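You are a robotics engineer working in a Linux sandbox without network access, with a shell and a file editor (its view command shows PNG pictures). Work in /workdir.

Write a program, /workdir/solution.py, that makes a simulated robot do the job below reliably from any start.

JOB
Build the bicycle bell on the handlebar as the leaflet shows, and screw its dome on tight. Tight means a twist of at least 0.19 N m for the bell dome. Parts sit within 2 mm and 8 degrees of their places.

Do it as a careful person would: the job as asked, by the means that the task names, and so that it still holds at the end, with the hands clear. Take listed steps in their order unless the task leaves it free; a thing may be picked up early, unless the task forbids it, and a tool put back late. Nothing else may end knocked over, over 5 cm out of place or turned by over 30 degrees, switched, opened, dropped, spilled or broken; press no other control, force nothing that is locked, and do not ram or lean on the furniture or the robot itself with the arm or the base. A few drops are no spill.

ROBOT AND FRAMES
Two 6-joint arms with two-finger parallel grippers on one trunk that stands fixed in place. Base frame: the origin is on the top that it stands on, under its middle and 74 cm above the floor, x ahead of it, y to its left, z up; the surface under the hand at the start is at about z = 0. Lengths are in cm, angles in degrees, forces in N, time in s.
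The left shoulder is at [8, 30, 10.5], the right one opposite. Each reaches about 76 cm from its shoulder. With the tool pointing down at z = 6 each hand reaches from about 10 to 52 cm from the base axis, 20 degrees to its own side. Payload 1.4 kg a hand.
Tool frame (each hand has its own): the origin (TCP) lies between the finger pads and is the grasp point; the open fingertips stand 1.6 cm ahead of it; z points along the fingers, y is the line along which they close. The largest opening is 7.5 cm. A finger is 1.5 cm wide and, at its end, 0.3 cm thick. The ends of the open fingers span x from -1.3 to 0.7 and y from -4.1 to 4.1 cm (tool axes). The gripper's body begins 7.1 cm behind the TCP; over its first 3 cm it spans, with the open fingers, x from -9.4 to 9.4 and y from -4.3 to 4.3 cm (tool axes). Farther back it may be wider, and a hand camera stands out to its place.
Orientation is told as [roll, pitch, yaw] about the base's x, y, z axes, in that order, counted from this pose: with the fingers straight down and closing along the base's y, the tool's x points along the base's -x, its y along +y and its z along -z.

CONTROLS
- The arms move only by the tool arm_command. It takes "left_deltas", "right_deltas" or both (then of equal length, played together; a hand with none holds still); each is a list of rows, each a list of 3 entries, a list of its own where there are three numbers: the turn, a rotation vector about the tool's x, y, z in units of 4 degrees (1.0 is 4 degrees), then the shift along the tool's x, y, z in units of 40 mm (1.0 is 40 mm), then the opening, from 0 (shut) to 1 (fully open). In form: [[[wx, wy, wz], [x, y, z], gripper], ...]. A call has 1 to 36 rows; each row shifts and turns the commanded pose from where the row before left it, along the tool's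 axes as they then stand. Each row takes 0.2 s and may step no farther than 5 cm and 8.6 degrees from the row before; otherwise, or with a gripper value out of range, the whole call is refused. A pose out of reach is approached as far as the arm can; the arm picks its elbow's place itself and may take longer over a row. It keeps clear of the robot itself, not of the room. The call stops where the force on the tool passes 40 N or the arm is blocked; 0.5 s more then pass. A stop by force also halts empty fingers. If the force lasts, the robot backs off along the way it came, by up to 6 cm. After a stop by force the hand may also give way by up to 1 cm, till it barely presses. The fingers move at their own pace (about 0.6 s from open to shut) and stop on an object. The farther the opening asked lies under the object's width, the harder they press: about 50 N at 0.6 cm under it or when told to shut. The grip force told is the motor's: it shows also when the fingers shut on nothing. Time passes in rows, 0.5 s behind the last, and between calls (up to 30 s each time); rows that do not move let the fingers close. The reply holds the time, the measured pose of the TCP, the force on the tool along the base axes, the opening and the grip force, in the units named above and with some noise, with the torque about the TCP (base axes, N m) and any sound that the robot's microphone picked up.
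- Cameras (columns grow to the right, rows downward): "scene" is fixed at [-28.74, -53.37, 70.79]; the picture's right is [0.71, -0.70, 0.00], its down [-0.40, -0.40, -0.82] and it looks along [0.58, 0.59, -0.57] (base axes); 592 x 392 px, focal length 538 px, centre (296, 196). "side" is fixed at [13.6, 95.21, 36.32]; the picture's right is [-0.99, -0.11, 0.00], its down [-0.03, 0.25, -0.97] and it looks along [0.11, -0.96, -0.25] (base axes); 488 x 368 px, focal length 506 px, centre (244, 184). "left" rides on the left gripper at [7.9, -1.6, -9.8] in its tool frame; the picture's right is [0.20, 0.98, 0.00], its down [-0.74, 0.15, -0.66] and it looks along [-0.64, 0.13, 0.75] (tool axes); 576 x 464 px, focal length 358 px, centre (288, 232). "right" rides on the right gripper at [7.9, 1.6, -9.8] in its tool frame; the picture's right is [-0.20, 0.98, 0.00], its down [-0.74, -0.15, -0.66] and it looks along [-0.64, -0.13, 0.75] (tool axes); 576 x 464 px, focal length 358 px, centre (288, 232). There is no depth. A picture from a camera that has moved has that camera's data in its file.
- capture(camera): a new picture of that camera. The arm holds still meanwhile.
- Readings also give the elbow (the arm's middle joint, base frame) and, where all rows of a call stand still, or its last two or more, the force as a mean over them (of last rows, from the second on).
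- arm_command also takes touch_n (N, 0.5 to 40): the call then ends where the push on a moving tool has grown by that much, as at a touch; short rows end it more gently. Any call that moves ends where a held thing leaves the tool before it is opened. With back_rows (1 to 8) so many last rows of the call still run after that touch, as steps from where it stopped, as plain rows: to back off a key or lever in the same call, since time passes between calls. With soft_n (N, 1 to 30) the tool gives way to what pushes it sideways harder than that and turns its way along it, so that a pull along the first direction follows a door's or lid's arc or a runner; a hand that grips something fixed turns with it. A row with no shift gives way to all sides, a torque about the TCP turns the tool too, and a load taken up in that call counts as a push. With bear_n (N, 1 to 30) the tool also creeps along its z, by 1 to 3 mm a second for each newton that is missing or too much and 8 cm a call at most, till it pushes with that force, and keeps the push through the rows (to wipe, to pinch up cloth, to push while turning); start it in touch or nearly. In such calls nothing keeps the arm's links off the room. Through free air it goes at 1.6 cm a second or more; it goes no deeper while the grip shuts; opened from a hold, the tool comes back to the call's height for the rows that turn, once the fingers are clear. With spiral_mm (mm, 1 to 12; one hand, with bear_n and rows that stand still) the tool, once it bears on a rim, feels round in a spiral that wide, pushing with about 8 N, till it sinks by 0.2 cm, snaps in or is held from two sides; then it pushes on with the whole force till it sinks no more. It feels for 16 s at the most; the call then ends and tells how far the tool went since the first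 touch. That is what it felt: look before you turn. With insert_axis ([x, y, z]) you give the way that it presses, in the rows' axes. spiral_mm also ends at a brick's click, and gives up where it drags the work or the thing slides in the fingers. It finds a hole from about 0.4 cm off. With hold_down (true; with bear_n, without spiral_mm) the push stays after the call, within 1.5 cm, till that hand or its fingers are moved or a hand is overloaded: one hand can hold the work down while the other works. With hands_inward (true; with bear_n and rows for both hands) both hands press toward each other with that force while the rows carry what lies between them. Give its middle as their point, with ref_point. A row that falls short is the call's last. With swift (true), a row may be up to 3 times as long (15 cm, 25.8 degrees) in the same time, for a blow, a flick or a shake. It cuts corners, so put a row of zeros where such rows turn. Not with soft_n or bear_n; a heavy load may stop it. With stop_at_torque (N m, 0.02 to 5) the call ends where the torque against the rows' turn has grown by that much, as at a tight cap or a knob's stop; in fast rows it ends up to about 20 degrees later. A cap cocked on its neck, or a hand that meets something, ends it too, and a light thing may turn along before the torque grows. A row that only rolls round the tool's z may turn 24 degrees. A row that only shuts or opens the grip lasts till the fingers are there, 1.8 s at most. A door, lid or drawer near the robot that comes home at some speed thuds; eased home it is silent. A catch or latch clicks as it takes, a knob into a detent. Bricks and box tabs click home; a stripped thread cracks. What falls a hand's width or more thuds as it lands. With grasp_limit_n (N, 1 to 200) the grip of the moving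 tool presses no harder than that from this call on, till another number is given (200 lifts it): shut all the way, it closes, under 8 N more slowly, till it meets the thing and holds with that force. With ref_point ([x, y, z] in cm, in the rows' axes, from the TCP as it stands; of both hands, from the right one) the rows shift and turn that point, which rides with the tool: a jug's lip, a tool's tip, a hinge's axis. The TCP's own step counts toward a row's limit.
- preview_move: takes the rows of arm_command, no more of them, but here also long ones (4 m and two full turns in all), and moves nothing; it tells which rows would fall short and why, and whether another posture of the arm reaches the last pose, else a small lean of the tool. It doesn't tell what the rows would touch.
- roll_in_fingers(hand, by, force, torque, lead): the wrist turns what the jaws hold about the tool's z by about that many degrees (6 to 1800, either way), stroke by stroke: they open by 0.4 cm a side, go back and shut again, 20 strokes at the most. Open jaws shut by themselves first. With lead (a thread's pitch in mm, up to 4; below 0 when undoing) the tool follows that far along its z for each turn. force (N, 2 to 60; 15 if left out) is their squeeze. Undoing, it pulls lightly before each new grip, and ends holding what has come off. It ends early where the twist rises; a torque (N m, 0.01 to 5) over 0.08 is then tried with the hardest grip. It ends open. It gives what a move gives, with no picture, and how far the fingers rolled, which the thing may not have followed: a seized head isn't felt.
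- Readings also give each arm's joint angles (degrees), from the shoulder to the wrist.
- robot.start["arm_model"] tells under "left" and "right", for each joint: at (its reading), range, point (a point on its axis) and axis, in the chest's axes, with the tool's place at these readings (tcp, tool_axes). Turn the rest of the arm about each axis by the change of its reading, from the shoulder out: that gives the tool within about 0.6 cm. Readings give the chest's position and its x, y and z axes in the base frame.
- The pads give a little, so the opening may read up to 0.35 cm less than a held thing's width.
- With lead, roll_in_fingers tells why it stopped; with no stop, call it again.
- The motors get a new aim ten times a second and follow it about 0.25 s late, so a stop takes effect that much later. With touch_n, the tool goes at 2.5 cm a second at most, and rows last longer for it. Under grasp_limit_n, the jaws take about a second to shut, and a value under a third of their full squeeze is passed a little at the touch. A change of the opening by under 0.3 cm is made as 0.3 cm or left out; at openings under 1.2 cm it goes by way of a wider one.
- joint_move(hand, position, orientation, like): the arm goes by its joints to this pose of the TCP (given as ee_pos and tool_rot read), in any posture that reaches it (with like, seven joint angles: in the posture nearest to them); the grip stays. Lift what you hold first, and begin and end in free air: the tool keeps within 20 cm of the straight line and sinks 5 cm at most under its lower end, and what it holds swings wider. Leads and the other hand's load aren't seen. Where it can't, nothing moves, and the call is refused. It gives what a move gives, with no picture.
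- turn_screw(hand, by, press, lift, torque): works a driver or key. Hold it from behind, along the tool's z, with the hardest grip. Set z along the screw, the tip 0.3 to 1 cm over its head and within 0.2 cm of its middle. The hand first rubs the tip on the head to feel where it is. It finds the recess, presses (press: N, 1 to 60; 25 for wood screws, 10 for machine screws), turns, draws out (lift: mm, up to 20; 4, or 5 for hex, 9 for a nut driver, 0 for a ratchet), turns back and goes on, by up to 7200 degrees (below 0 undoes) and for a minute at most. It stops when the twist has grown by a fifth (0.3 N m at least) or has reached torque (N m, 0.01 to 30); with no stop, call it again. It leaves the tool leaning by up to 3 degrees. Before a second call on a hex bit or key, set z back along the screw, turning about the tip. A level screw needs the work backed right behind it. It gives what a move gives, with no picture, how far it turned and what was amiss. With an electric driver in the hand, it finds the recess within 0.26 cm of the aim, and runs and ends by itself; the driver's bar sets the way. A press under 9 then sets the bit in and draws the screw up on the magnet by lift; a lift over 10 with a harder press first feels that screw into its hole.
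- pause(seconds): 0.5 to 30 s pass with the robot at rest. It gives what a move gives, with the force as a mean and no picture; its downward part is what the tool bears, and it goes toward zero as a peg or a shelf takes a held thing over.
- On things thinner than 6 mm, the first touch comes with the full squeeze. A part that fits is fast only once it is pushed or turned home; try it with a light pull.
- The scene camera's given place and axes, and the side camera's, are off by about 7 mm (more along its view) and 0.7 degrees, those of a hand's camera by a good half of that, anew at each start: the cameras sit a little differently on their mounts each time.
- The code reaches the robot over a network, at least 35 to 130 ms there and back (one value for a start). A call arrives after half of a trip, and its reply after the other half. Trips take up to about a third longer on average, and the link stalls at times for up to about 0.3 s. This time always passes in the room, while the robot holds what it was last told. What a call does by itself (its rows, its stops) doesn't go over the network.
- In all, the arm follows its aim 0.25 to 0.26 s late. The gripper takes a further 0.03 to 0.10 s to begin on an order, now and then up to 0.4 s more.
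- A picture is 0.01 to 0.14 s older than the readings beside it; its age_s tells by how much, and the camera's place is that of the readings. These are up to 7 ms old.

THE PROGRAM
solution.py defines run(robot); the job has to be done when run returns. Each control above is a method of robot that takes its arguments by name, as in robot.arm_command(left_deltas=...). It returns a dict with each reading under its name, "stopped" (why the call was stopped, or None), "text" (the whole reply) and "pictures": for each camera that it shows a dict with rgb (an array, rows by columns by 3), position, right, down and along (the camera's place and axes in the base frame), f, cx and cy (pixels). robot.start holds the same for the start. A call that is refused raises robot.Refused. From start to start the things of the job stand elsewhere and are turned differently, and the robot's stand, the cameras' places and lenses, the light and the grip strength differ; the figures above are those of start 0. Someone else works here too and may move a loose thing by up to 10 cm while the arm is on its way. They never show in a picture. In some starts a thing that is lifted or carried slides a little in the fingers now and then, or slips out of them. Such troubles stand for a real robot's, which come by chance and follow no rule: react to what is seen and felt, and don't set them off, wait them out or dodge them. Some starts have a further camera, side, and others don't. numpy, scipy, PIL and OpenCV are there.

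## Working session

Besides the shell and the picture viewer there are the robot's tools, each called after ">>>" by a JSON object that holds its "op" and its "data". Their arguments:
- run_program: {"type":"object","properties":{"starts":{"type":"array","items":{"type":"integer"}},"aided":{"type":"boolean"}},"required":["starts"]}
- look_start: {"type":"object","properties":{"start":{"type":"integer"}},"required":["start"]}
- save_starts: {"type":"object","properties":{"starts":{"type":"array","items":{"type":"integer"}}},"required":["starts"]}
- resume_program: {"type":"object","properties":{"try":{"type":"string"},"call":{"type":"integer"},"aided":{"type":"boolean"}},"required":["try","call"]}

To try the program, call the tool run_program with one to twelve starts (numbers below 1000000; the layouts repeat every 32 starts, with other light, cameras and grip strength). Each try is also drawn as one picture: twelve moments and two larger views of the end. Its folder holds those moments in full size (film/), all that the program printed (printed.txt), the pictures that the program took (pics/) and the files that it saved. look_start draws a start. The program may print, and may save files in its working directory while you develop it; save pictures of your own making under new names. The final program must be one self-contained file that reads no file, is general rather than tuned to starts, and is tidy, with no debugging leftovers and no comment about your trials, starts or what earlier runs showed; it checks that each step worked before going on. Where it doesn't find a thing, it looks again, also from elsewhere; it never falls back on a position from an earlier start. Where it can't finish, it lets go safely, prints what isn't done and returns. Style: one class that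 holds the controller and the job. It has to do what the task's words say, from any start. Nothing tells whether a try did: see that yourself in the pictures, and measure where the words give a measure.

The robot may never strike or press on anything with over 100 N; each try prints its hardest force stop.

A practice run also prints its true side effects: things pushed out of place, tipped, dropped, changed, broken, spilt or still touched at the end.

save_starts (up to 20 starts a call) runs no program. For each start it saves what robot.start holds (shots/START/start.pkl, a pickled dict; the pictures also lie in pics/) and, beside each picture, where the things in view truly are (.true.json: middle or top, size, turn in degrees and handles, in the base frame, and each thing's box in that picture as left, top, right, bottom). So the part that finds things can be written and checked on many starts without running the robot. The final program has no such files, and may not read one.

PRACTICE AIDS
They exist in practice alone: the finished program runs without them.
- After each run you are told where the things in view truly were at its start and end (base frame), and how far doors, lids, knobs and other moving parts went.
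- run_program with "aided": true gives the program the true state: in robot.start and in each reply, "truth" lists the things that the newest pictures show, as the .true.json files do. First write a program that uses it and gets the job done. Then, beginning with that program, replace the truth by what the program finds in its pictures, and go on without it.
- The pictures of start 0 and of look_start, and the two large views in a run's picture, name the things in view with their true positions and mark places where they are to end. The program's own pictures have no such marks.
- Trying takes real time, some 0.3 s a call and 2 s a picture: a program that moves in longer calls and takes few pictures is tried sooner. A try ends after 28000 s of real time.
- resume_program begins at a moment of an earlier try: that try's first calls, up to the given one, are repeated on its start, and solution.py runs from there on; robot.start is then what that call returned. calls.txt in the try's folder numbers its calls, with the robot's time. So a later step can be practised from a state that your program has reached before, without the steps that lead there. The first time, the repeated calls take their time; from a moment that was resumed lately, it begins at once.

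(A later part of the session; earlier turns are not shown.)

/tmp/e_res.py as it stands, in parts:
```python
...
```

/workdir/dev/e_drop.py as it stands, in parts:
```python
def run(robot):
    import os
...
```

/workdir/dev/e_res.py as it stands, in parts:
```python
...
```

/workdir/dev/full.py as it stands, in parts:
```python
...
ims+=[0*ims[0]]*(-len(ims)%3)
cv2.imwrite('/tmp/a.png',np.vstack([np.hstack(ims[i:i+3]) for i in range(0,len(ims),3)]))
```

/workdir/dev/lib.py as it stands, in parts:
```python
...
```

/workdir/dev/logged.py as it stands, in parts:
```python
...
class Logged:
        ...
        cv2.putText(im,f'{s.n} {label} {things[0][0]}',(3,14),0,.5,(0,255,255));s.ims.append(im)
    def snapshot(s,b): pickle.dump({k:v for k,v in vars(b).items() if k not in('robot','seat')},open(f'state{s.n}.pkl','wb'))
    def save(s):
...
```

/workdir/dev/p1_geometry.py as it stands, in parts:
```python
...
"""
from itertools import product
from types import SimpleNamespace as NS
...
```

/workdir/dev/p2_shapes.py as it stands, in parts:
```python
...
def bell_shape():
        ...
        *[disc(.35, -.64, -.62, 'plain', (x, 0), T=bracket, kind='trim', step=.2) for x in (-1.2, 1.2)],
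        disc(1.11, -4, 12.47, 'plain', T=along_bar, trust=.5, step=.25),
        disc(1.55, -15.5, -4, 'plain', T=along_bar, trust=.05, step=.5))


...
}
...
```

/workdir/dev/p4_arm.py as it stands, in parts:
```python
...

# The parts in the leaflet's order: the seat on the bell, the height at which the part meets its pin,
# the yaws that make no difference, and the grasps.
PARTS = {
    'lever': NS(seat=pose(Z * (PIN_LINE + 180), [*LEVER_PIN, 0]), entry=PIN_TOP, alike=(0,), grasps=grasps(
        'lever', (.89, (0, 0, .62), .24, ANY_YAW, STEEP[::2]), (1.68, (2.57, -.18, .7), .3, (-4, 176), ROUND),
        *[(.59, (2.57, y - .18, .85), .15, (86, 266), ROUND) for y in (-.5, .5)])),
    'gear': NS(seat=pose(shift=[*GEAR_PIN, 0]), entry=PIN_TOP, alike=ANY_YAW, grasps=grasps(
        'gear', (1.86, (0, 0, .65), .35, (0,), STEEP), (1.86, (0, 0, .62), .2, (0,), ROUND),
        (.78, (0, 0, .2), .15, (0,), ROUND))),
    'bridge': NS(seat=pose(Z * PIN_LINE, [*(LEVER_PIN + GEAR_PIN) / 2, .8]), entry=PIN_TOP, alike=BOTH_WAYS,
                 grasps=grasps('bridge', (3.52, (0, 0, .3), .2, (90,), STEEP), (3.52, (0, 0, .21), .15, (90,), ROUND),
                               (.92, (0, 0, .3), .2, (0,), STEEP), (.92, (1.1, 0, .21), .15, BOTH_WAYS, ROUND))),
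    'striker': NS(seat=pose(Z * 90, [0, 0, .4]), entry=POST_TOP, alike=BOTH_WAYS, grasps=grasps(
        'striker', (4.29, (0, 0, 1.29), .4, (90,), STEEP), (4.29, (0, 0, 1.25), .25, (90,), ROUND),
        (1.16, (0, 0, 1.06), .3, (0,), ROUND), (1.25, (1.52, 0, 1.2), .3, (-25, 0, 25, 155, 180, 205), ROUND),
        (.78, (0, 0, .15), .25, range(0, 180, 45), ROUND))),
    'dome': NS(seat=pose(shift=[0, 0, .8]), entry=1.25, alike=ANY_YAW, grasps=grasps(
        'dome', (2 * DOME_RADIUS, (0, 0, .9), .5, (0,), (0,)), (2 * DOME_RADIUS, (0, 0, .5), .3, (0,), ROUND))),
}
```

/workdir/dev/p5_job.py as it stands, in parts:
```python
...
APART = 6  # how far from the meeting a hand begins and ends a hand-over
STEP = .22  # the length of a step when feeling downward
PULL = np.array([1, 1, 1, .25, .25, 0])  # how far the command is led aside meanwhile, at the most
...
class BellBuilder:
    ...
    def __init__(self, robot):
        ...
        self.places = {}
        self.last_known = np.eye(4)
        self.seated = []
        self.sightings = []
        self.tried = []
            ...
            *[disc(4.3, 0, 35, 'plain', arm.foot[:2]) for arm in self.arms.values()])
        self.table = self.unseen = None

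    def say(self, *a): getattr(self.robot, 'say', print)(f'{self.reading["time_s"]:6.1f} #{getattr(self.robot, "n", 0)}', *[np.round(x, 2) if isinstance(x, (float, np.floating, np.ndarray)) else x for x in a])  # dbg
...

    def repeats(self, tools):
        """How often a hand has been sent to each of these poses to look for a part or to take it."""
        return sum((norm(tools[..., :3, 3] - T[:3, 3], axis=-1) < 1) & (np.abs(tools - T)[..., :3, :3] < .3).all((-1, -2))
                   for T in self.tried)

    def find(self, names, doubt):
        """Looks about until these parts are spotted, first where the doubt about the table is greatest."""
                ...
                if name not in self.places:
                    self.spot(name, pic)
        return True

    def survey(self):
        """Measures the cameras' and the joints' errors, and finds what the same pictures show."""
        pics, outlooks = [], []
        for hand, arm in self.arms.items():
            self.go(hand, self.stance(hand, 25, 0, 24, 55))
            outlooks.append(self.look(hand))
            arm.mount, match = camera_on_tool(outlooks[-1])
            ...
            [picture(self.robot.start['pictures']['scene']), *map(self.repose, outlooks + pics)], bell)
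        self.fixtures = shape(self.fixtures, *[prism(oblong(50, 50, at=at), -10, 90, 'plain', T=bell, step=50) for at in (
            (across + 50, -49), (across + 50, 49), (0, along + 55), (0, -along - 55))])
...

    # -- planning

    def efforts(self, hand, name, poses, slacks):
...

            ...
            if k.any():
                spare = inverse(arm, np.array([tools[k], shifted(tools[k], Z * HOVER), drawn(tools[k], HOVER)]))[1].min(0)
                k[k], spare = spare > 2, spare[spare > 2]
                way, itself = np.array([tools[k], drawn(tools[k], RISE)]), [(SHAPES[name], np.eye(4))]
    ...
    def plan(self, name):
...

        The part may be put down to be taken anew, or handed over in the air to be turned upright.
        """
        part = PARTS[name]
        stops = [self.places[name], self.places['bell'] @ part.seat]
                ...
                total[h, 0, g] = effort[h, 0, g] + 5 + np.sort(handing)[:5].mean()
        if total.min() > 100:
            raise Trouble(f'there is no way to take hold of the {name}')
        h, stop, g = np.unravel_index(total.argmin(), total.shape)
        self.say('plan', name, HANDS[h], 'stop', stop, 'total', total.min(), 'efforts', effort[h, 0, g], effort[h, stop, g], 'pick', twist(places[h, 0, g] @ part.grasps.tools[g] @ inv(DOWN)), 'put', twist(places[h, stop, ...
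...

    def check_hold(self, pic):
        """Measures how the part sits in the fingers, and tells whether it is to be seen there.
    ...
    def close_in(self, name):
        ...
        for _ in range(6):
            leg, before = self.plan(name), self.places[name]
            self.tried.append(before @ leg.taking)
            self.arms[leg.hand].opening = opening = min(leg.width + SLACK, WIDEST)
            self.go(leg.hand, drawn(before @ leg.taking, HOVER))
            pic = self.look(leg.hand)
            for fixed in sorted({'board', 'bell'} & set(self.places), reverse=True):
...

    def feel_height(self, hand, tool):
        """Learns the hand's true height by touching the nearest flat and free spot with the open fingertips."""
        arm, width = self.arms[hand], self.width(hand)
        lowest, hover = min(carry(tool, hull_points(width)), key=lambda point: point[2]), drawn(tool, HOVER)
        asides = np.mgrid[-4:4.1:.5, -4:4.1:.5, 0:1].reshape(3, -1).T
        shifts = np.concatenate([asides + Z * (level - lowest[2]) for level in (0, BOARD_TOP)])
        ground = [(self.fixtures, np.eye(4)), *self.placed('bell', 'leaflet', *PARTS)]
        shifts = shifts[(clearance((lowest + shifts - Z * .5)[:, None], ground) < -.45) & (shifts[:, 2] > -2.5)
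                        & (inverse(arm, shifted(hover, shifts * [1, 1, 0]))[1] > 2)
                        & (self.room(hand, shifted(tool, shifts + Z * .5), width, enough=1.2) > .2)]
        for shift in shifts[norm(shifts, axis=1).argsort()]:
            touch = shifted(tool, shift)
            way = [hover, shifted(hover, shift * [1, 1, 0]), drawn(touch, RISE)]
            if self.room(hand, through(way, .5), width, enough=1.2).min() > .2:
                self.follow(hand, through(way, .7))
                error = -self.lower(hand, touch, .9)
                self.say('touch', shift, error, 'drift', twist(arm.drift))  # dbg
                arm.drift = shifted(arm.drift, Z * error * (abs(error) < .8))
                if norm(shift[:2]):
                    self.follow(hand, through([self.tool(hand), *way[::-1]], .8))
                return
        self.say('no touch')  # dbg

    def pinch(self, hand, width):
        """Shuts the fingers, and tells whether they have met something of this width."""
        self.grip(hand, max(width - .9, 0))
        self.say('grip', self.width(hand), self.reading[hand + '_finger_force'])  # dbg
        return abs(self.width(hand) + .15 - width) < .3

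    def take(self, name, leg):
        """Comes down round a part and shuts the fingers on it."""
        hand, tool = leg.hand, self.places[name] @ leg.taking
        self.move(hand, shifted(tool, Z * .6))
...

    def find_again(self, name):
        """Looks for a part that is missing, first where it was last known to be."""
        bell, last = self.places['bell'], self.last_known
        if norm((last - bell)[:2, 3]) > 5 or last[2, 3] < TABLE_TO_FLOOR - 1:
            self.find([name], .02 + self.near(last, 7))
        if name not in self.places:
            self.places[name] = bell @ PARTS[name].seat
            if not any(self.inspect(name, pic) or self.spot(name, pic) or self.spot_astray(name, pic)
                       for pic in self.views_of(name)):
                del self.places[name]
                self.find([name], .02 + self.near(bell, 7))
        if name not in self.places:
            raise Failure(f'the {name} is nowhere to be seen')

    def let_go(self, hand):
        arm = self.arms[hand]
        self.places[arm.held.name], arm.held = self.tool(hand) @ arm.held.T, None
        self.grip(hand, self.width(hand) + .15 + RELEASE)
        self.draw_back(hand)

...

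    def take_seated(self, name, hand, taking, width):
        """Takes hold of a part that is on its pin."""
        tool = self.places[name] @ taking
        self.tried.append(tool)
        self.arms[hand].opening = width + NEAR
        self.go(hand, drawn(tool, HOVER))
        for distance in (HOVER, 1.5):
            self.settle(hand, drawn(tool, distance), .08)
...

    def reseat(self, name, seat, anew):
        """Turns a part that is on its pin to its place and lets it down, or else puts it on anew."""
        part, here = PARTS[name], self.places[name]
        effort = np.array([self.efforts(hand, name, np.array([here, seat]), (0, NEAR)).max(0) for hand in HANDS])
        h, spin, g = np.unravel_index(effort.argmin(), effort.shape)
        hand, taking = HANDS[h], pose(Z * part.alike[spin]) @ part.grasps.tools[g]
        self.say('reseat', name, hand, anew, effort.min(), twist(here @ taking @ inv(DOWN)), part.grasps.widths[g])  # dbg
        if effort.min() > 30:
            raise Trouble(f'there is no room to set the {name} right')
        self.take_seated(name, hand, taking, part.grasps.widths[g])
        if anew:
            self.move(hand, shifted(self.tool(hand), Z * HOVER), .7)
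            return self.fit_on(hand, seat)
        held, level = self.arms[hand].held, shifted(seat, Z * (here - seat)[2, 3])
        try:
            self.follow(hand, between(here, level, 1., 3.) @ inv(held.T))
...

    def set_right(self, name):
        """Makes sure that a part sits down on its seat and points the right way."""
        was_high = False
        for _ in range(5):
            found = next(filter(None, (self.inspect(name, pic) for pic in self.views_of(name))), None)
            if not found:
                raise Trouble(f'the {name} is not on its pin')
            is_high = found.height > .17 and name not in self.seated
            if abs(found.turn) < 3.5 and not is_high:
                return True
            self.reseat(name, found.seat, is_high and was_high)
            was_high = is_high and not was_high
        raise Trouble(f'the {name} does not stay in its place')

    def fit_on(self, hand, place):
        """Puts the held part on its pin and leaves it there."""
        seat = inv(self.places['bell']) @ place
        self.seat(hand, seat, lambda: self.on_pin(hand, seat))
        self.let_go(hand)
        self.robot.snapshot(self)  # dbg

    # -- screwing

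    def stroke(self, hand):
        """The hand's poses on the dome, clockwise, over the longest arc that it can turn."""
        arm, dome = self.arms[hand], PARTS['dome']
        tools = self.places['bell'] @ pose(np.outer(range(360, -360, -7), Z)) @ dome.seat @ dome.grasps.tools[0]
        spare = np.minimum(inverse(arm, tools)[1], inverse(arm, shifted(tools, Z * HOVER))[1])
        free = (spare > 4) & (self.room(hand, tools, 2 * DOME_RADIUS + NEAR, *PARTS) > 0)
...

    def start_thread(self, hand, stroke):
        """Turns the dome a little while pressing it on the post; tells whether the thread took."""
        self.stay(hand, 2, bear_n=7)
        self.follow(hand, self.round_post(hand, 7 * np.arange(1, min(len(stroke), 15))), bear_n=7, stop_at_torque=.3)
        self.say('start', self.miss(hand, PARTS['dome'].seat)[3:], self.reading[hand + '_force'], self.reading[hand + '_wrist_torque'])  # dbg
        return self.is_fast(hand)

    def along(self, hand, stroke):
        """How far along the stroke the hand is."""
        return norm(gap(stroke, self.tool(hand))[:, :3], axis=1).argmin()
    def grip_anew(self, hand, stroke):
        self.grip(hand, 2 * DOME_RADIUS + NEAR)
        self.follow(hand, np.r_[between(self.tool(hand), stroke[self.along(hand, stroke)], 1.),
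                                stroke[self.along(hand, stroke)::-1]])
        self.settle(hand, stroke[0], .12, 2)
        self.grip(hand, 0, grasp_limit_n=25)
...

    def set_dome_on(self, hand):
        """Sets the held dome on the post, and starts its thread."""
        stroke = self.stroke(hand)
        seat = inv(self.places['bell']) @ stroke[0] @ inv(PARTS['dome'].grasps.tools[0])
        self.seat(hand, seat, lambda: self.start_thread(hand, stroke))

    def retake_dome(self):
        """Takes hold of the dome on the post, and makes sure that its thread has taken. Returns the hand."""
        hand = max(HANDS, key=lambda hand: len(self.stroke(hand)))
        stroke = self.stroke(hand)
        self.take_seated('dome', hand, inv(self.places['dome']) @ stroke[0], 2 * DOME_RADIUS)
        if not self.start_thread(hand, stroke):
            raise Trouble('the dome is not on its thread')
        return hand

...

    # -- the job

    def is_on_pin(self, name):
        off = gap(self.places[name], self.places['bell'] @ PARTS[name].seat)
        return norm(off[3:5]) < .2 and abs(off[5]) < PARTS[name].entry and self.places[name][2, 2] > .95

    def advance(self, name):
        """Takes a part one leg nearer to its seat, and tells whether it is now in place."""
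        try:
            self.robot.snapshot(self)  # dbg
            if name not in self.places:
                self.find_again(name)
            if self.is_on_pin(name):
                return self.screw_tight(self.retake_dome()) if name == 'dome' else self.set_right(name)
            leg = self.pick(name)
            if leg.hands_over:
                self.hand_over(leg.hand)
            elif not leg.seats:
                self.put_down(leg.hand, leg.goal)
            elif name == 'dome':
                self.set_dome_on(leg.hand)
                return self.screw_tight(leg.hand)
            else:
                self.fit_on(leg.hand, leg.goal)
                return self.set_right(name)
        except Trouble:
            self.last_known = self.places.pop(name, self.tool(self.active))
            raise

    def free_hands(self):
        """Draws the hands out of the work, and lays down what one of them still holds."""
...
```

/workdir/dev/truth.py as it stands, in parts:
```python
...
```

```bash
cd /workdir/dev; cat > g1.py <<'E'
from h1 import *
ims=[]
for run,n in (('034_start83',315),('034_start83',321),('034_start77',534),('034_start77',532),('034_start80',0),('034_start84',0)):
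    st,C=replay(run)
    if n: ns=[n]
    else: ns=[i+1 for i,c in enumerate(C) if c[0]=='capture'][6:12]
    b=builder(run,max([s for s in states(run) if s<=ns[0]] or states(run)[:1]))
    best=None
    for n in ns:
        for a in b.arms.values(): a.drift=np.eye(4)
        p=pic_at(b,C,n);e=project(p,carry(b.places['bell'],[0,-16,-2.23]));d=norm(e-[288,280])
        if best is None or d<best[0]: best=(d,p,n)
    _,p,n=best
    im=((p.rgb/255.)**.6*255).astype(np.uint8).copy()
    for px in edges(SHAPES['bell'],b.places['bell'],p).pixels: cv2.circle(im,tuple(px.round().astype(int)),1,(0,255,0),-1)
    im=np.ascontiguousarray(im[::-1,::-1,::-1])
    for y in range(-24,-11,2):
        px=(p.size-1-project(p,carry(b.places['bell'],[0,y,-2.23]))).round().astype(int);cv2.circle(im,tuple(px),2,(0,0,255),-1);cv2.putText(im,str(-y),tuple(px),0,.4,(0,255,255))
    ims.append(cv2.resize(im,(576,464)))
cv2.imwrite('/tmp/a.png',np.vstack([np.hstack(ims[i:i+3]) for i in (0,3)]))
E
./py g1.py
```

```text
(no output)
```

View /tmp/a.png

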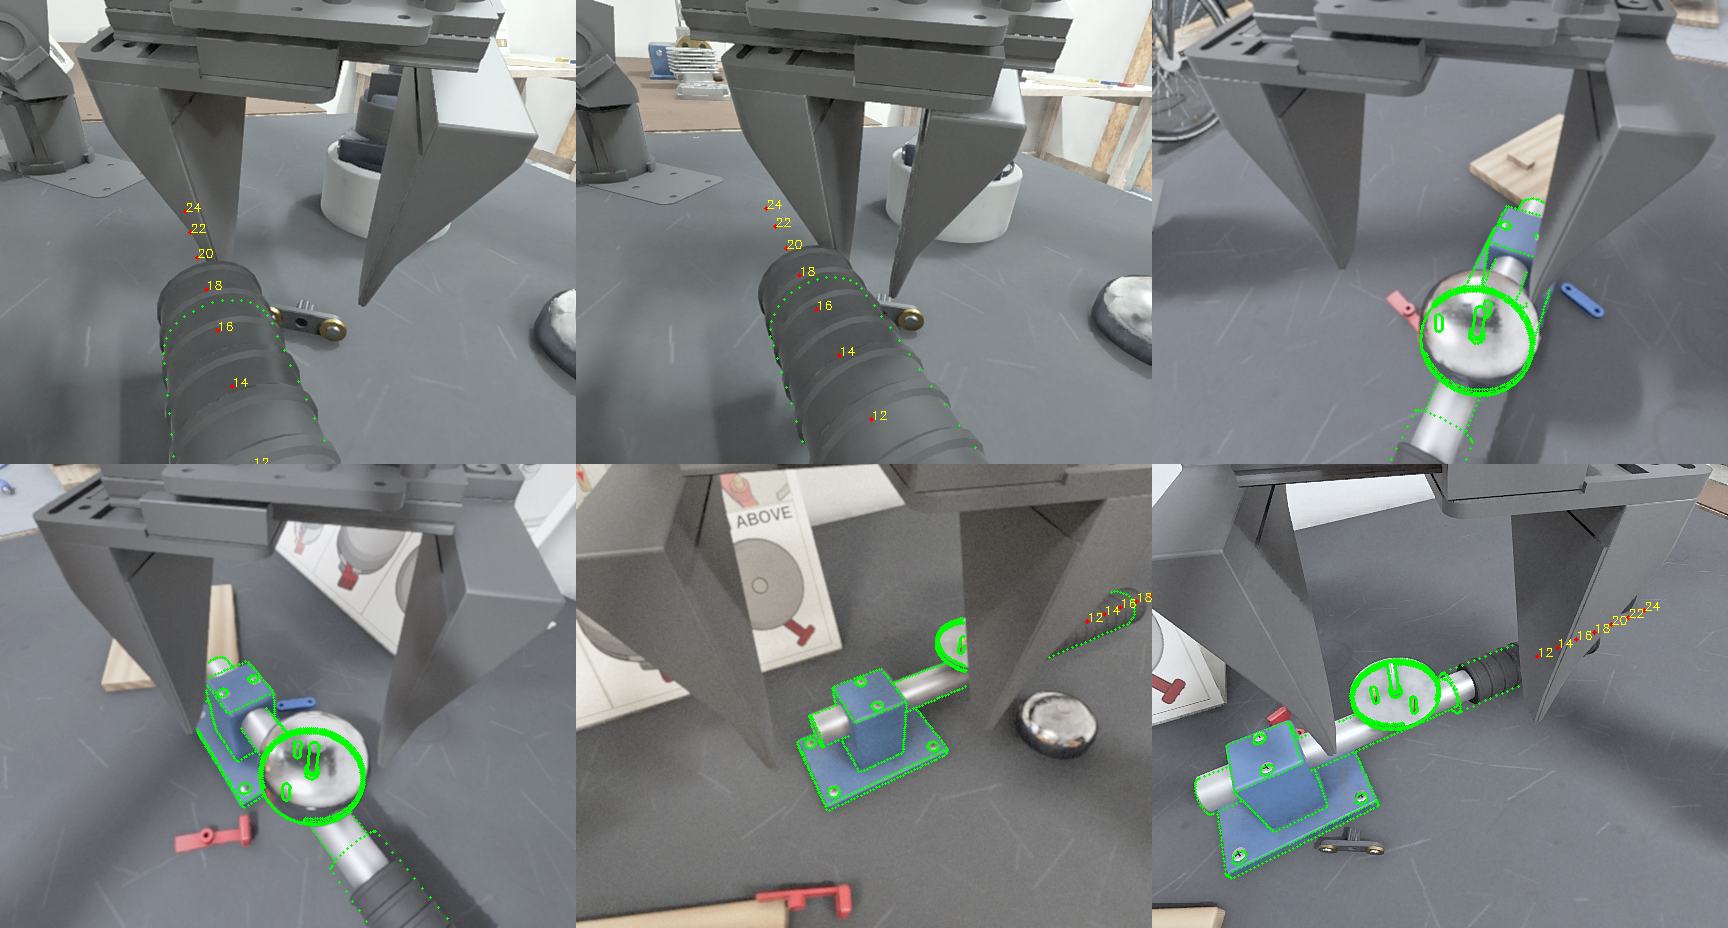

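```bash
cd /workdir/dev; mkdir -p bak034; cp p[1-5]_*.py bak034/; cat ed.py; cat build.py 2>/dev/null || cat ../build.py; for r in ../runs/0[23]*; do n=$(grep -c " start \[" $r/log.txt 2>/dev/null); [ "$n" -gt 1 ] 2>/dev/null && echo $r $n; done; ./py - <<'E'
from lib import *
for s in range(0,32,3):
    t=truth(s)
    print(s,t['board']['centre'][:2],end='; ')
E
```

```text
"""edit helpers: meth(name,text) replaces/adds a method in p5, sub(file,old,new)"""
import re,glob
def path(k): return glob.glob(f'/workdir/dev/p{k}_*.py')[0]
def sub(k,old,new,count=1):
    s=open(path(k)).read();assert old in s,('missing',old);open(path(k),'w').write(s.replace(old,new) if count==0 else s.replace(old,new,count))
def span(s,name,ind):
    m=re.search(rf'^{ind}def {name}\(',s,re.M)
    if not m: return None
    n=re.search(rf'\n\n+(?={ind}(def |# -- )|\S)',s[m.start():])
    return m.start(),m.start()+(n.start() if n else len(s)-m.start())
def meth(text,after=None,k=5):
    text=text.strip('\n');ind=text[:len(text)-len(text.lstrip())];name=re.search(r'def (\w+)',text).group(1)
    s=open(path(k)).read();sp=span(s,name,ind)
    if sp: s=s[:sp[0]]+text+s[sp[1]:]
    else: e=span(s,after,ind)[1];s=s[:e]+('\n\n' if ind else '\n\n\n')+text+s[e:]
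    open(path(k),'w').write(s)
def drop(name,k=5,ind='    '):
    s=open(path(k)).read();a,b=span(s,name,ind);open(path(k),'w').write(s[:a].rstrip('\n')+s[b:])
import sys,glob,re
src=''.join(open(f).read() for f in sorted(glob.glob('/workdir/dev/p[0-9]_*.py')))
if sys.argv[1:]==['--final']:
    out=[]
    for l in src.split('\n'):
        if l.endswith('# dbg'): continue
        if l.endswith('  # dedent'): l=l[4:-len('  # dedent')]
        out.append(l)
    src=re.sub(r'\n{4,}','\n\n\n','\n'.join(out)).rstrip('\n')+'\n'
    compile(src,'s','exec')
    for i,l in enumerate(src.split('\n')):
        if len(l)>120: print('long',i+1,l)
        if re.search(r'self\.say|robot\.(show|true|snapshot)|\.note\b',l): print('LEFT',i+1,l)
elif len(sys.argv)>1: src+='\n\n'+open(sys.argv[1]).read()
open('/workdir/solution.py','w').write(src);print(len(src.split('\n')),'lines')
../runs/034_start113 2
../runs/034_start77 2
0 [21.0, 10.9]; 3 [32.6, 6.8]; 6 [32.3, 11.4]; 9 [17.3, 14.3]; 12 [17.7, 15.3]; 15 [30.0, 12.0]; 18 [28.2, 19.9]; 21 [28.7, 23.5]; 24 [14.8, 11.6]; 27 [17.1, 11.4]; 30 [30.5, 6.1]; 
```

```bash
cd /workdir/dev; cat > ed35.py <<'E'
from ed import *
sub(2,"""        disc(1.11, -4, 12.47, 'plain', T=along_bar, trust=.5, step=.25),
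        disc(1.55, -15.5, -4, 'plain', T=along_bar, trust=.05, step=.5))""","""        disc(1.11, -6, 12.47, 'plain', T=along_bar, trust=.5, step=.25),
        disc(1.7, -18, -6, 'plain', T=along_bar, trust=0., step=9))""")
sub(4,"""# The parts in the leaflet's order: the seat on the bell, the height at which the part meets its pin,
# the yaws that make no difference, and the grasps.""","""# The parts in the leaflet's order: the seat on the bell, the height at which the part meets its pin,
# how well its edges have to match there, the yaws that make no difference, and the grasps.""")
s=open(path(4)).read()
a=s.index("PARTS = {")
s=s[:a]+'''PARTS = {
    'lever': NS(
        seat=pose(Z * (PIN_LINE + 180), [*LEVER_PIN, 0]), entry=PIN_TOP, match=.3, alike=(0,), grasps=grasps(
            'lever', (.89, (0, 0, .62), .24, ANY_YAW, STEEP[::2]), (1.68, (2.57, -.18, .7), .3, (-4, 176), ROUND),
            *[(.59, (2.57, y - .18, .85), .15, (86, 266), ROUND) for y in (-.5, .5)])),
    'gear': NS(
        seat=pose(shift=[*GEAR_PIN, 0]), entry=PIN_TOP, match=.45, alike=ANY_YAW, grasps=grasps(
            'gear', (1.86, (0, 0, .65), .35, (0,), STEEP), (1.86, (0, 0, .62), .2, (0,), ROUND),
            (.78, (0, 0, .2), .15, (0,), ROUND))),
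    'bridge': NS(
        seat=pose(Z * PIN_LINE, [*(LEVER_PIN + GEAR_PIN) / 2, .8]), entry=PIN_TOP, match=.42, alike=BOTH_WAYS,
        grasps=grasps('bridge', (3.52, (0, 0, .3), .2, (90,), STEEP), (3.52, (0, 0, .21), .15, (90,), ROUND),
                      (.92, (0, 0, .3), .2, (0,), STEEP), (.92, (1.1, 0, .21), .15, BOTH_WAYS, ROUND))),
    'striker': NS(
        seat=pose(Z * 90, [0, 0, .4]), entry=POST_TOP, match=.42, alike=BOTH_WAYS, grasps=grasps(
            'striker', (4.29, (0, 0, 1.29), .4, (90,), STEEP), (4.29, (0, 0, 1.25), .25, (90,), ROUND),
            (1.16, (0, 0, 1.06), .3, (0,), ROUND), (1.25, (1.52, 0, 1.2), .3, (-25, 0, 25, 155, 180, 205), ROUND),
            (.78, (0, 0, .15), .25, range(0, 180, 45), ROUND))),
    'dome': NS(
        seat=pose(shift=[0, 0, .8]), entry=1.25, match=.2, alike=ANY_YAW, grasps=grasps(
            'dome', (2 * DOME_RADIUS, (0, 0, .9), .5, (0,), (0,)), (2 * DOME_RADIUS, (0, 0, .5), .3, (0,), ROUND))),
}
'''
open(path(4),'w').write(s)
sub(1,"from itertools import product","from itertools import product, takewhile")
sub(5,"""        self.last_known = np.eye(4)
        self.seated = []
""","""        self.last_known = dict.fromkeys(PARTS, np.eye(4))
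        self.checked = set()
""")
sub(5,"        self.table = self.unseen = None\n","        self.table = None\n")
meth('''
    def repeats(self, tools):
        """How often a hand has been sent to each of these poses to look for a part or to take it."""
        misses = (np.abs(tools - T) for T in self.tried)
        return sum((norm(miss[..., :3, 3], axis=-1) < 1) & (miss[..., :3, :3] < .3).all((-1, -2)) for miss in misses)
''')
sub(5,"""                    self.spot(name, pic)
        return True
""","""                    self.spot(name, pic)
""")
s=open(path(5)).read()
a=s.index("        self.fixtures = shape(self.fixtures, *[prism(oblong(50, 50");b=s.index("    # -- planning")
s=s[:a]+'''        walls = ((across + 50, -49), (across + 50, 49), (0, along + 55), (0, -along - 55))
        self.fixtures = shape(self.fixtures,
                              *[prism(oblong(50, 50, at=at), -10, 90, 'plain', T=bell, step=50) for at in walls])
        self.table = carry(bell, np.mgrid[-across:across:3, -along:along:3, -6:-5].reshape(3, -1).T)
        unseen = np.prod([1 - .85 * self.in_view(pic.hand, pic.tool) for pic in pics], 0) * self.near(bell, 25)
        self.find(['board'], unseen * self.near(bell @ pose(shift=Y * 25), 10))
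        for name in PARTS:
            best = 0
            for pic in pics:
                if best < 1.25 * LOOKS[name].match:
                    best = self.spot(name, pic, least=best) or best
        self.find(PARTS, unseen)

'''+s[b:]
open(path(5),'w').write(s)
sub(5,"""                spare = inverse(arm, np.array([tools[k], shifted(tools[k], Z * HOVER), drawn(tools[k], HOVER)]))[1].min(0)
""","""                hovers = shifted(tools[k], Z * HOVER), drawn(tools[k], HOVER)
                spare = inverse(arm, np.array([tools[k], *hovers]))[1].min(0)
""")
meth('''
    def feel_height(self, hand, tool):
        """Learns the hand's true height by touching the nearest flat and free spot with the open fingertips.

        A large error is believed only when a touch at another spot bears it out.
        """
        arm, width, errors = self.arms[hand], self.width(hand), []
        lowest, hover = min(carry(tool, hull_points(width)), key=lambda point: point[2]), drawn(tool, HOVER)
        asides = np.mgrid[-5:5.1:.5, -5:5.1:.5, 0:1].reshape(3, -1).T
        shifts = np.concatenate([asides + Z * (level - lowest[2]) for level in (0, BOARD_TOP)])
        ground = [(self.fixtures, np.eye(4)), *self.placed('bell', 'leaflet', *PARTS)]
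        shifts = shifts[(clearance((lowest + shifts - Z * .5)[:, None], ground) < -.45) & (shifts[:, 2] > -2.5)
                        & (inverse(arm, shifted(hover, shifts * [1, 1, 0]))[1] > 2)
                        & (self.room(hand, shifted(tool, shifts + Z * .5), width, enough=1.2) > .2)]
        while len(shifts) and len(errors) < 3:
            shift = min(shifts, key=norm)
            way = [hover, shifted(hover, shift * [1, 1, 0]), drawn(shifted(tool, shift), RISE)]
            is_free = self.room(hand, through(way, .5), width, enough=1.2).min() > .2
            shifts = shifts[norm(shifts - shift, axis=1) > 2.5 * is_free]
            if is_free:
                self.follow(hand, through(way, .7))
                error = -self.lower(hand, shifted(tool, shift), .9)
                self.say('touch', shift, error, 'drift', twist(arm.drift))  # dbg
                is_right = abs(error) < .4 or abs(error) < .8 and any(abs(error - other) < .15 for other in errors)
                arm.drift = shifted(arm.drift, Z * error * is_right)
                if norm(shift[:2]) or not is_right:
                    self.follow(hand, through([self.tool(hand), *way[::-1]], .8))
                if is_right:
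                    return
                errors.append(error)
        self.say('no touch')  # dbg
''')
meth('''
    def over_bell(self, T):
        return norm((T - self.places['bell'])[:2, 3]) < 5 and T[2, 3] > TABLE_TO_FLOOR - 1
''',after='pick')
meth('''
    def find_again(self, name):
        """Looks for a part that is missing, first where it was last known to be."""
        bell = self.places['bell']
        if not self.over_bell(self.last_known[name]):
            self.find([name], .02 + self.near(self.last_known[name], 7))
        if name not in self.places:
            self.places[name] = bell @ PARTS[name].seat
            try:
                is_found = any(self.inspect(name, pic) or self.spot(name, pic) or self.spot_astray(name, pic)
                               for pic in self.views_of(name))
            except Trouble:
                is_found = False
            if not is_found:
                del self.places[name]
                self.find([name], .02 + self.near(bell, 7))
        if name not in self.places:
            raise Failure(f'the {name} is nowhere to be seen')
''')
meth('''
    def come_over(self, hand, seat):
        """Brings the held part down beside the post, till it is just over its pin."""
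        held, bell = self.arms[hand].held, self.places['bell']
        wide = shifted(seat, .4 * unit(seat[:3, 3] * [1, 1, 0]))
        self.go(hand, bell @ shifted(wide, Z * HOVER) @ inv(held.T))
        self.line_up(hand, wide, POST_TOP + .6, .2)
        self.move(hand, bell @ shifted(wide, Z * (PARTS[held.name].entry + .6 - seat[2, 3])) @ inv(held.T), .5)
''',after='on_pin')
meth('''
    def come_down(self, hand, seat):
        """Lines the held part up with its pin and lowers it till it bears. Returns its height over the seat."""
        held = self.arms[hand].held
        self.line_up(hand, seat, PARTS[held.name].entry + .45, .07)
        self.robot.snapshot(self)  # dbg
        return self.lower(hand, self.places['bell'] @ seat @ inv(held.T), .5)
''',after='come_over')
drop('seat')
meth('''
    def fit_on(self, hand, place):
        """Puts the held part on its pin and leaves it there."""
        held, seat = self.arms[hand].held, inv(self.places['bell']) @ place
        self.checked.clear()
        self.come_over(hand, seat)
        for aside in (0, 0, .1, -.1, 0, .17, -.17):  # along the tool's x, of which its camera tells least
            self.come_down(hand, shifted(seat, aside * (seat @ inv(held.T))[:3, 0] * [1, 1, 0]))
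            if self.on_pin(hand, seat):
                return self.let_go(hand)
            rise = self.miss(hand, seat)[5] + PARTS[held.name].entry + .75 - seat[2, 3]
            self.move(hand, shifted(self.tool(hand), Z * rise), .5)
        raise Trouble(f'the {held.name} would not go on')
''')
meth('''
    def inspect(self, name, pic, *absent):
        """Measures how a part sits on its pin. Returns its turn and its height from the seat, or None if unseen."""
        part, screens = PARTS[name], self.placed(name, *absent)
        if name == 'dome' and any(self.inspect(under, pic, name) for under in ('bridge', 'striker')):
            return None
        seats = self.places['bell'] @ part.seat @ pose(np.outer(part.alike, Z))
        seat = seats[norm(gap(seats, self.places[name])[:, :3], axis=1).argmin()]
        yaws = range(-80, 81, 20) if name in TURNING else (0,)
        starts = [shifted(seat, Z * height) @ pose(Z * yaw)
                  for height in np.arange(0, part.entry - part.seat[2, 3], .4) for yaw in yaws]
        found = max((fit(in_hand(SHAPES[name]), T, pic, [2, 2, 10, .02, .02, .15], WIDE[1:], screens) for T in starts),
                    key=lambda found: found.match * min(found.share, .2))
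        off = gap(found.T, seat)
        self.say('inspect', name, found.match, found.share, off)  # dbg
        self.robot.show(pic, [(name, found.T), ('bell', self.places['bell'])], 'seated')  # dbg
        if found.match > part.match and found.share > .15 and norm(off[3:5]) < .2:
            self.places[name] = nudged(seat, off * [0, 0, name in TURNING, 0, 0, off[5] > .15])
            return NS(seat=seat, turn=off[2] * (name in TURNING), height=off[5])
''')
sub(5,"""        tool = self.places[name] @ taking
        self.tried.append(tool)
        self.arms[hand].opening = width + NEAR
""","""        tool = self.places[name] @ taking
        self.tried.append(tool)
        self.doubt_parts()
        self.arms[hand].opening = width + NEAR
""")
meth('''
    def grasp_seated(self, name, goal):
        """Takes hold of a part on its pin in such a way that it can be moved to the goal. Returns the hand."""
        part, here = PARTS[name], self.places[name]
        effort = np.array([self.efforts(hand, name, np.array([here, goal]), (0, NEAR)).max(0) for hand in HANDS])
        h, spin, g = np.unravel_index(effort.argmin(), effort.shape)
        self.say('grasp seated', name, HANDS[h], effort.min(), part.grasps.widths[g])  # dbg
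        if effort.min() > 30:
            raise Trouble(f'there is no room to take hold of the {name}')
        self.take_seated(name, HANDS[h], pose(Z * part.alike[spin]) @ part.grasps.tools[g], part.grasps.widths[g])
        return HANDS[h]
''',after='take_seated')
meth('''
    def reseat(self, name, seat, anew):
        """Turns a part that is on its pin to its place and lets it down, or else puts it on anew."""
        here = self.places[name]
        hand = self.grasp_seated(name, seat)
        if anew:
            self.move(hand, shifted(self.tool(hand), Z * HOVER), .7)
            return self.fit_on(hand, seat)
        held, level = self.arms[hand].held, shifted(seat, Z * (here - seat)[2, 3])
        try:
            self.follow(hand, between(here, level, 1., 3.) @ inv(held.T))
            self.lower(hand, seat @ inv(held.T))
        finally:
            self.let_go(hand)
''')
meth('''
    def set_right(self, name):
        """Makes sure that a part sits down on its seat and points the right way."""
        was_high, is_topmost = False, name == self.assembled()[-1]
        for _ in range(5):
            found = next(filter(None, (self.inspect(name, pic) for pic in self.views_of(name))), None)
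            if not found:
                raise Trouble(f'the {name} is not on its pin')
            is_high = found.height > .17 and is_topmost
            if abs(found.turn) < (3.5 if is_topmost else 5) and not is_high:
                return
            self.reseat(name, found.seat, is_high and was_high)
            was_high = is_high and not was_high
        raise Trouble(f'the {name} does not stay in its place')
''')
meth('''
    def start_thread(self, hand, stroke):
        """Turns the dome a little while pressing it on the post, and makes sure that the thread has taken."""
        self.stay(hand, 2, bear_n=7)
        self.follow(hand, self.round_post(hand, 7 * np.arange(1, min(len(stroke), 15))), bear_n=7, stop_at_torque=.3)
        self.say('start', self.miss(hand, PARTS['dome'].seat)[3:], self.reading[hand + '_force'], self.reading[hand + '_wrist_torque'])  # dbg
        if not self.is_fast(hand):
            raise Trouble('the thread of the dome has not taken')
''')
meth('''
    def set_dome_on(self, hand):
        """Sets the held dome on the post, and starts its thread."""
        stroke = self.stroke(hand)
        seat = inv(self.places['bell']) @ stroke[0] @ inv(PARTS['dome'].grasps.tools[0])
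        self.checked.clear()
        self.come_over(hand, seat)
        if self.come_down(hand, seat) > .6:
            raise Trouble('the dome rests on something')
        self.start_thread(hand, stroke)
''')
sub(5,"""        if not self.start_thread(hand, stroke):
            raise Trouble('the dome is not on its thread')
        return hand""","""        self.start_thread(hand, stroke)
        return hand""")
sub(5,"""                    self.grip(hand, 2 * DOME_RADIUS + NEAR)
                    self.draw_back(hand)
                    return True
""","""                    self.checked = set(PARTS) - {'lever'}
                    self.grip(hand, 2 * DOME_RADIUS + NEAR)
                    return self.draw_back(hand)
""")
s=open(path(5)).read()
a=s.index("    # -- the job");b=s.index("def run(robot):")
s=s[:a]+'''    # -- the job

    def is_on_pin(self, name):
        off = gap(self.places[name], self.places['bell'] @ PARTS[name].seat)
        return norm(off[3:5]) < .2 and abs(off[5]) < PARTS[name].entry and self.places[name][2, 2] > .95

    def assembled(self):
        """The parts that are on their pins, up to the first one that isn't."""
        return list(takewhile(self.is_on_pin, PARTS))

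    def doubt_parts(self):
        """Has the parts on the bell checked again, as far as a tight dome doesn't shut them in."""
        self.checked -= {'lever'} if 'dome' in self.checked else set(PARTS)

    def check(self, name):
        if name != 'dome':
            self.set_right(name)
            self.checked |= {name, 'gear'} if name == 'bridge' else {name}  # the bridge keeps the gear on its pin
        else:
            self.screw_tight(self.retake_dome())

    def take_off(self, name):
        """Lays a part on the table that lies astray on the bell, or is in the way of an earlier one."""
        if 'dome' in self.checked:
            raise Failure('the lever is not to be seen in its place under the dome')
        self.doubt_parts()
        if self.is_on_pin(name):
            hand = self.grasp_seated(name, self.places[name])
            self.move(hand, shifted(self.tool(hand), Z * HOVER), .7)
        else:
            hand = self.pick(name).hand
        self.put_down(hand, self.resting_place(hand))

    def advance(self, name):
        """Takes a part one leg nearer to its seat."""
        leg = self.pick(name)
        if leg.hands_over:
            self.hand_over(leg.hand)
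        elif not leg.seats:
            self.put_down(leg.hand, leg.goal)
        elif name != 'dome':
            self.fit_on(leg.hand, leg.goal)
        else:
            self.set_dome_on(leg.hand)
            self.screw_tight(leg.hand)

    def proceed(self):
        """Does what is due next, and tells whether the job is done."""
        self.robot.snapshot(self)  # dbg
        for name in PARTS:
            if name not in self.places:
                self.find_again(name)
        on = self.assembled()
        missing = list(PARTS)[len(on):]
        due = ([(self.take_off, name) for name in missing[::-1] if self.over_bell(self.places[name])]
               + [(self.check, name) for name in on[::-1] if name not in self.checked]
               + [(self.advance, name) for name in missing])
        for step, name in due[:1]:
            self.say('==', step.__name__, name)  # dbg
            try:
                step(name)
            except Trouble:
                self.last_known[name] = self.places.pop(name, self.tool(self.active))
                self.doubt_parts()
                raise
        return not due

    def free_hands(self):
        """Draws the hands out of the work, and lays down what one of them still holds."""
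        for hand, arm in sorted(self.arms.items(), key=lambda item: bool(item[1].held)):
            if not self.holds(hand):
                arm.held = None
            if not arm.parked:
                if not arm.held:
                    self.grip(hand, self.width(hand) + .15 + RELEASE)
                if self.arms[partner(hand)].held:
                    self.move(hand, backed(self.tool(hand), HOVER), .7)
                elif self.tool(hand)[2, 3] < 12:
                    self.draw_back(hand)
            if arm.held:
                self.put_down(hand, self.resting_place(hand))

    def persist(self, step, tries):
        """Repeats a step till it tells that it is through. A trouble costs three tries, and the hands are freed."""
        trouble = None
        while tries > 0:
            try:
                if trouble:
                    self.free_hands()
                if step():
                    return
                trouble, tries = None, tries - 1
            except Trouble as caught:
                self.say('TROUBLE', caught)  # dbg
                trouble, tries = caught, tries - 3
        raise Failure(trouble or 'the parts do not stay in their places')

    def withdraw(self):
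        self.free_hands()
        for hand in sorted(HANDS, key=lambda hand: hand != self.active):
            self.park(hand)
        return True

    def build(self):
        try:
            if not self.places:  # dbg
                self.persist(self.survey, 9)  # dedent
            self.persist(self.proceed, 100)
        except Failure as failure:
            print(f'Stopped: {failure}. Not done: {", ".join(name for name in PARTS if name not in self.checked)}.')
        try:
            self.persist(self.withdraw, 9)
        except Failure as failure:
            print(f'The hands are not clear: {failure}.')


'''+s[b:]
open(path(5),'w').write(s)
sub(5,"""        pics, outlooks = [], []
""","""        pics, outlooks = [], []
        for hand in HANDS * (not self.sightings):
            self.move(hand, shifted(self.tool(hand), [-10, 0, 3]), 3)
""")
sub(5,"""        self.find(PARTS, unseen)
""","""        self.find(PARTS, unseen)
        return True
""")
E
python ed35.py; cat e_drop.py; cat res.sh
```

```text
def run(robot):
    import os
    num=int(os.getcwd().split('start')[-1]);robot = __import__('logged').Logged(robot, globals())
    b=BellBuilder(robot);seat0=b.seat;done=set();dice=np.random.default_rng(num)
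    def seat(hand,seat,fasten):
        held=b.arms[hand].held
        if num<110 or held.name in done: return seat0(hand,seat,fasten)
        done.add(held.name);bell=b.places['bell']
        for _ in range(200):
            off=shifted(seat,np.r_[dice.uniform(-1.3,1.3,2),PARTS[held.name].entry+.5-seat[2,3]])
            if norm((off-seat)[:2,3])>.5 and norm(off[:2,3])<2 and b.room(hand,bell@off@inv(held.T),held.width+.6)>.1 and clearance(carry(bell@off,SHAPES[held.name].points[::5]),b.placed())>.1: break
        b.go(hand,bell@shifted(off,Z*2.5)@inv(held.T));b.view_bell(hand);b.move(hand,bell@off@inv(held.T),.5);b.let_go(hand)
        b.say('TEST DROP',held.name,off[:3,3]);raise Trouble('test drop')
    b.seat=seat
    try: b.build()
    finally:
        del b.seat;robot.save()
# sh res.sh 020_start59 252 -> build a resuming solution, print the call to resume from
sed "s/RUN/$1/;s/NUM/$2/" e_res.py > /tmp/e_res.py; python build.py /tmp/e_res.py; head -$2 ../runs/$1/calls.txt | grep -v capture | tail -1
```

```bash
cd /workdir/dev; cat > ed36.py <<'E'
from ed import *
sub(5,"""        for hand in HANDS * (not self.sightings):
            self.move(hand, shifted(self.tool(hand), [-10, 0, 3]), 3)
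""","")
sub(5,"""            if not self.places:  # dbg
                self.persist(self.survey, 9)  # dedent
            self.persist(self.proceed, 100)
        except Failure as failure:""","""            if not self.places:  # dbg
                for hand in HANDS:  # dedent
                    self.move(hand, shifted(self.tool(hand), [-10, 0, 3]), 3)  # dedent
                self.persist(self.survey, 9)  # dedent
            self.persist(self.proceed, 100)
        except (Failure, Trouble) as failure:""")
sub(5,"self.checked.clear()","self.doubt_parts()",0)
sub(5,"(3.5 if is_topmost else 5)","(3.5 if is_topmost else 4.5)")
sub(5,"""            if not self.holds(hand):
                arm.held = None
            if not arm.parked:""","""            is_stuck = self.reading[hand + '_force'][2] < -12
            if is_stuck or not self.holds(hand):
                arm.held = None
            if not arm.parked:""")
sub(5,"""        The part may be put down to be taken anew, or handed over in the air to be turned upright.
""","""        The part may be put down to be taken anew, or handed over in the air to be turned upright.
        Returns None if there is no way.
""")
sub(5,"""        if total.min() > 100:
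            raise Trouble(f'there is no way to take hold of the {name}')
""","""        if total.min() > 25:
            self.say('no plan', total.min(), effort[:, 0].min())  # dbg
            return None
""")
sub(5,"""            leg, before = self.plan(name), self.places[name]
""","""            leg, before = self.plan(name), self.places[name]
            if not leg:
                self.shove(name)
                raise Trouble(f'there is no way to take hold of the {name}')
""")
meth('''
    def strokes_past(self, name):
        """Yields ways to push a part into the open: how easy each is, the hand, its path, and the part's shift."""
        points = carry(self.places[name], SHAPES[name].points[::10])
        middle = np.r_[points[:, :2].mean(0), points[:, 2].min() + .6]
        turns = np.array([pose(Z * yaw) @ pose(Y * tilt) @ pose(X * roll) @ backed(DOWN, TIP) for yaw, tilt, roll in
                          product(range(0, 360, 30), (-36, -18, 0, 18, 36), (-50, -25, 0, 25, 50))])
        around = [(self.fixtures, np.eye(4)), *self.placed(name)]
        for way, length in product(np.c_[arc(1, count=16), np.zeros(16)], (3, 7)):
            if clearance(points + Z * .3 + np.outer(np.arange(length), way)[:, None], around).min() > -.1:
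                behind = ((middle - points) @ way).max()
                start, end = (shifted(turns, middle + way * (far - behind)) for far in (-1.5, length))
                paths = np.array([backed(start, 7), backed(start, 3), start, (start + end) / 2, end, backed(end, 7)])
                paths = paths[:, hand_room(paths[2], FORK, around, .1) > 0]
                paths = paths[:, hand_room(paths, FORK, around, .1).min(0) > 0]
                roomy = clearance(middle + way * length + np.outer((4, 6), Z), around, 6) / 2
                for hand in HANDS * (paths.size > 0):
                    spare = inverse(self.arms[hand], paths)[1].min(0)
                    ease = np.minimum(spare / 4, 2) + 4 * self.room(hand, paths, FORK, name, enough=.5).min(0)
                    ease += roomy - angle(paths[0, :, :3, 2], -Z) / 40 - self.repeats(paths[2])
                    yield ease.max(), hand, paths[:, ease.argmax()], way * length
''',after='plan')
meth('''
    def shove(self, name):
        """Pushes a part along the table with the nearly shut fingers, out of a place where it can't be taken."""
        ease, hand, path, shift = max(self.strokes_past(name), key=lambda stroke: stroke[0], default=(-np.inf,) * 4)
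        self.say('shove', name, ease, hand, shift, twist(path[2] @ inv(DOWN)) if ease > -99 else '')  # dbg
        if ease > 0:
            self.tried.append(path[2])
            self.arms[hand].opening = FORK
            self.go(hand, path[0])
            self.follow(hand, through(path[:3], .8))
            path = shifted(path, Z * (self.lower(hand, path[2], .9) + .25))
            self.places[name] = shifted(self.places[name], shift)
            self.follow(hand, through(path[2:], .6))
''',after='check_hold')
sub(5,"""STEP = .22 ""","""FORK = .8  # the opening of a hand that pushes
STEP = .22 """)
E
python ed36.py; cat > e_drop.py <<'E'
def run(robot):
    import os
    num=int(os.getcwd().split('start')[-1]);robot = __import__('logged').Logged(robot, globals())
    b=BellBuilder(robot);over0=b.come_over;dice=np.random.default_rng(num)
    todo=set(dice.choice(list(PARTS),2,replace=False))
    def come_over(hand,seat):
        held=b.arms[hand].held
        if not 110<=num<200 or held.name not in todo: return over0(hand,seat)
        todo.remove(held.name);bell=b.places['bell']
        for _ in range(200):
            off=shifted(seat,np.r_[dice.uniform(-4,4,2),POST_TOP+dice.uniform(.5,3)-seat[2,3]])
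            if b.room(hand,bell@off@inv(held.T),held.width+.6)>.1 and inverse(b.arms[hand],bell@off@inv(held.T))[1]>2: break
        b.go(hand,bell@off@inv(held.T));b.grip(hand,held.width+.8);b.stay(hand,3)
        b.say('TEST DROP',held.name,off[:3,3]);raise Trouble('test drop')
    b.come_over=come_over
    try: b.build()
    finally:
        del b.come_over;robot.save()
E
sed -i "s/if k not in('robot','seat')/if k not in('robot','come_over')/" logged.py
cat > g2.py <<'E'
from h1 import *
for run,name in (('034_start123','lever'),('034_start83','striker')):
    S=[s for s in states(run) if name in builder(run,s).places]
    b=builder(run,S[-1]) 
    st,C=replay(run)
    for s in states(run)[::-1]:
        b=builder(run,s)
        if name in b.places: break
    print(run,s,twist(b.places[name]),twist(inv(b.places['bell'])@b.places[name]))
    if name=='lever': b.places[name]=pose(Z*30,[27.2,-14.6,0])
    else: b.places[name]=pose(Z*30,[14.2,-1.1,0])@lying('striker',(79,0))
    print(twist(inv(b.places['bell'])@b.places[name]))
    for a in b.arms.values(): a.held=None
    t=time.time();print(b.plan(name) is None,time.time()-t)
    t=time.time();r=sorted(b.strokes_past(name),key=lambda s:-s[0]);print(time.time()-t,len(r))
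    for e,h,p,sh in r[:4]: print(round(e,2),h,sh,twist(p[2]@inv(DOWN)),angle(p[2][:3,2],-Z))
E
./py g2.py
```

```text
034_start123 28 [ -0.     0.    12.19  15.74 -10.58   0.01] [ -0.     0.    13.67 -14.21   0.55  -7.29]
[ 0.    0.   31.48 -2.65 -3.17 -7.3 ]
    plan lever left stop 16 total 4.69 efforts 2.82 0.21 pick [  11.51    1.52 -164.63   26.96  -14.66    1.96] put [   9.42    3.9  -134.73   18.82   -4.18    1.96] w 0.89
False 9.316383361816406
3.039844274520874 0
034_start83 209 [ -68.2  -166.58   -0.     50.05   38.99    1.44] [  -0.27 -180.     -0.     -6.64   34.9    -5.86]
[ 66.91  50.75  61.56  -4.24 -18.83  -6.91]
    plan striker right stop 0 total 6.25 efforts 0.83 0.83 pick [-11.51   6.65 119.57  14.66  -1.89   1.94] put [-11.51   6.65 119.57  14.66  -1.89   1.94] w 4.29
False 6.004305124282837
3.199674129486084 0
```

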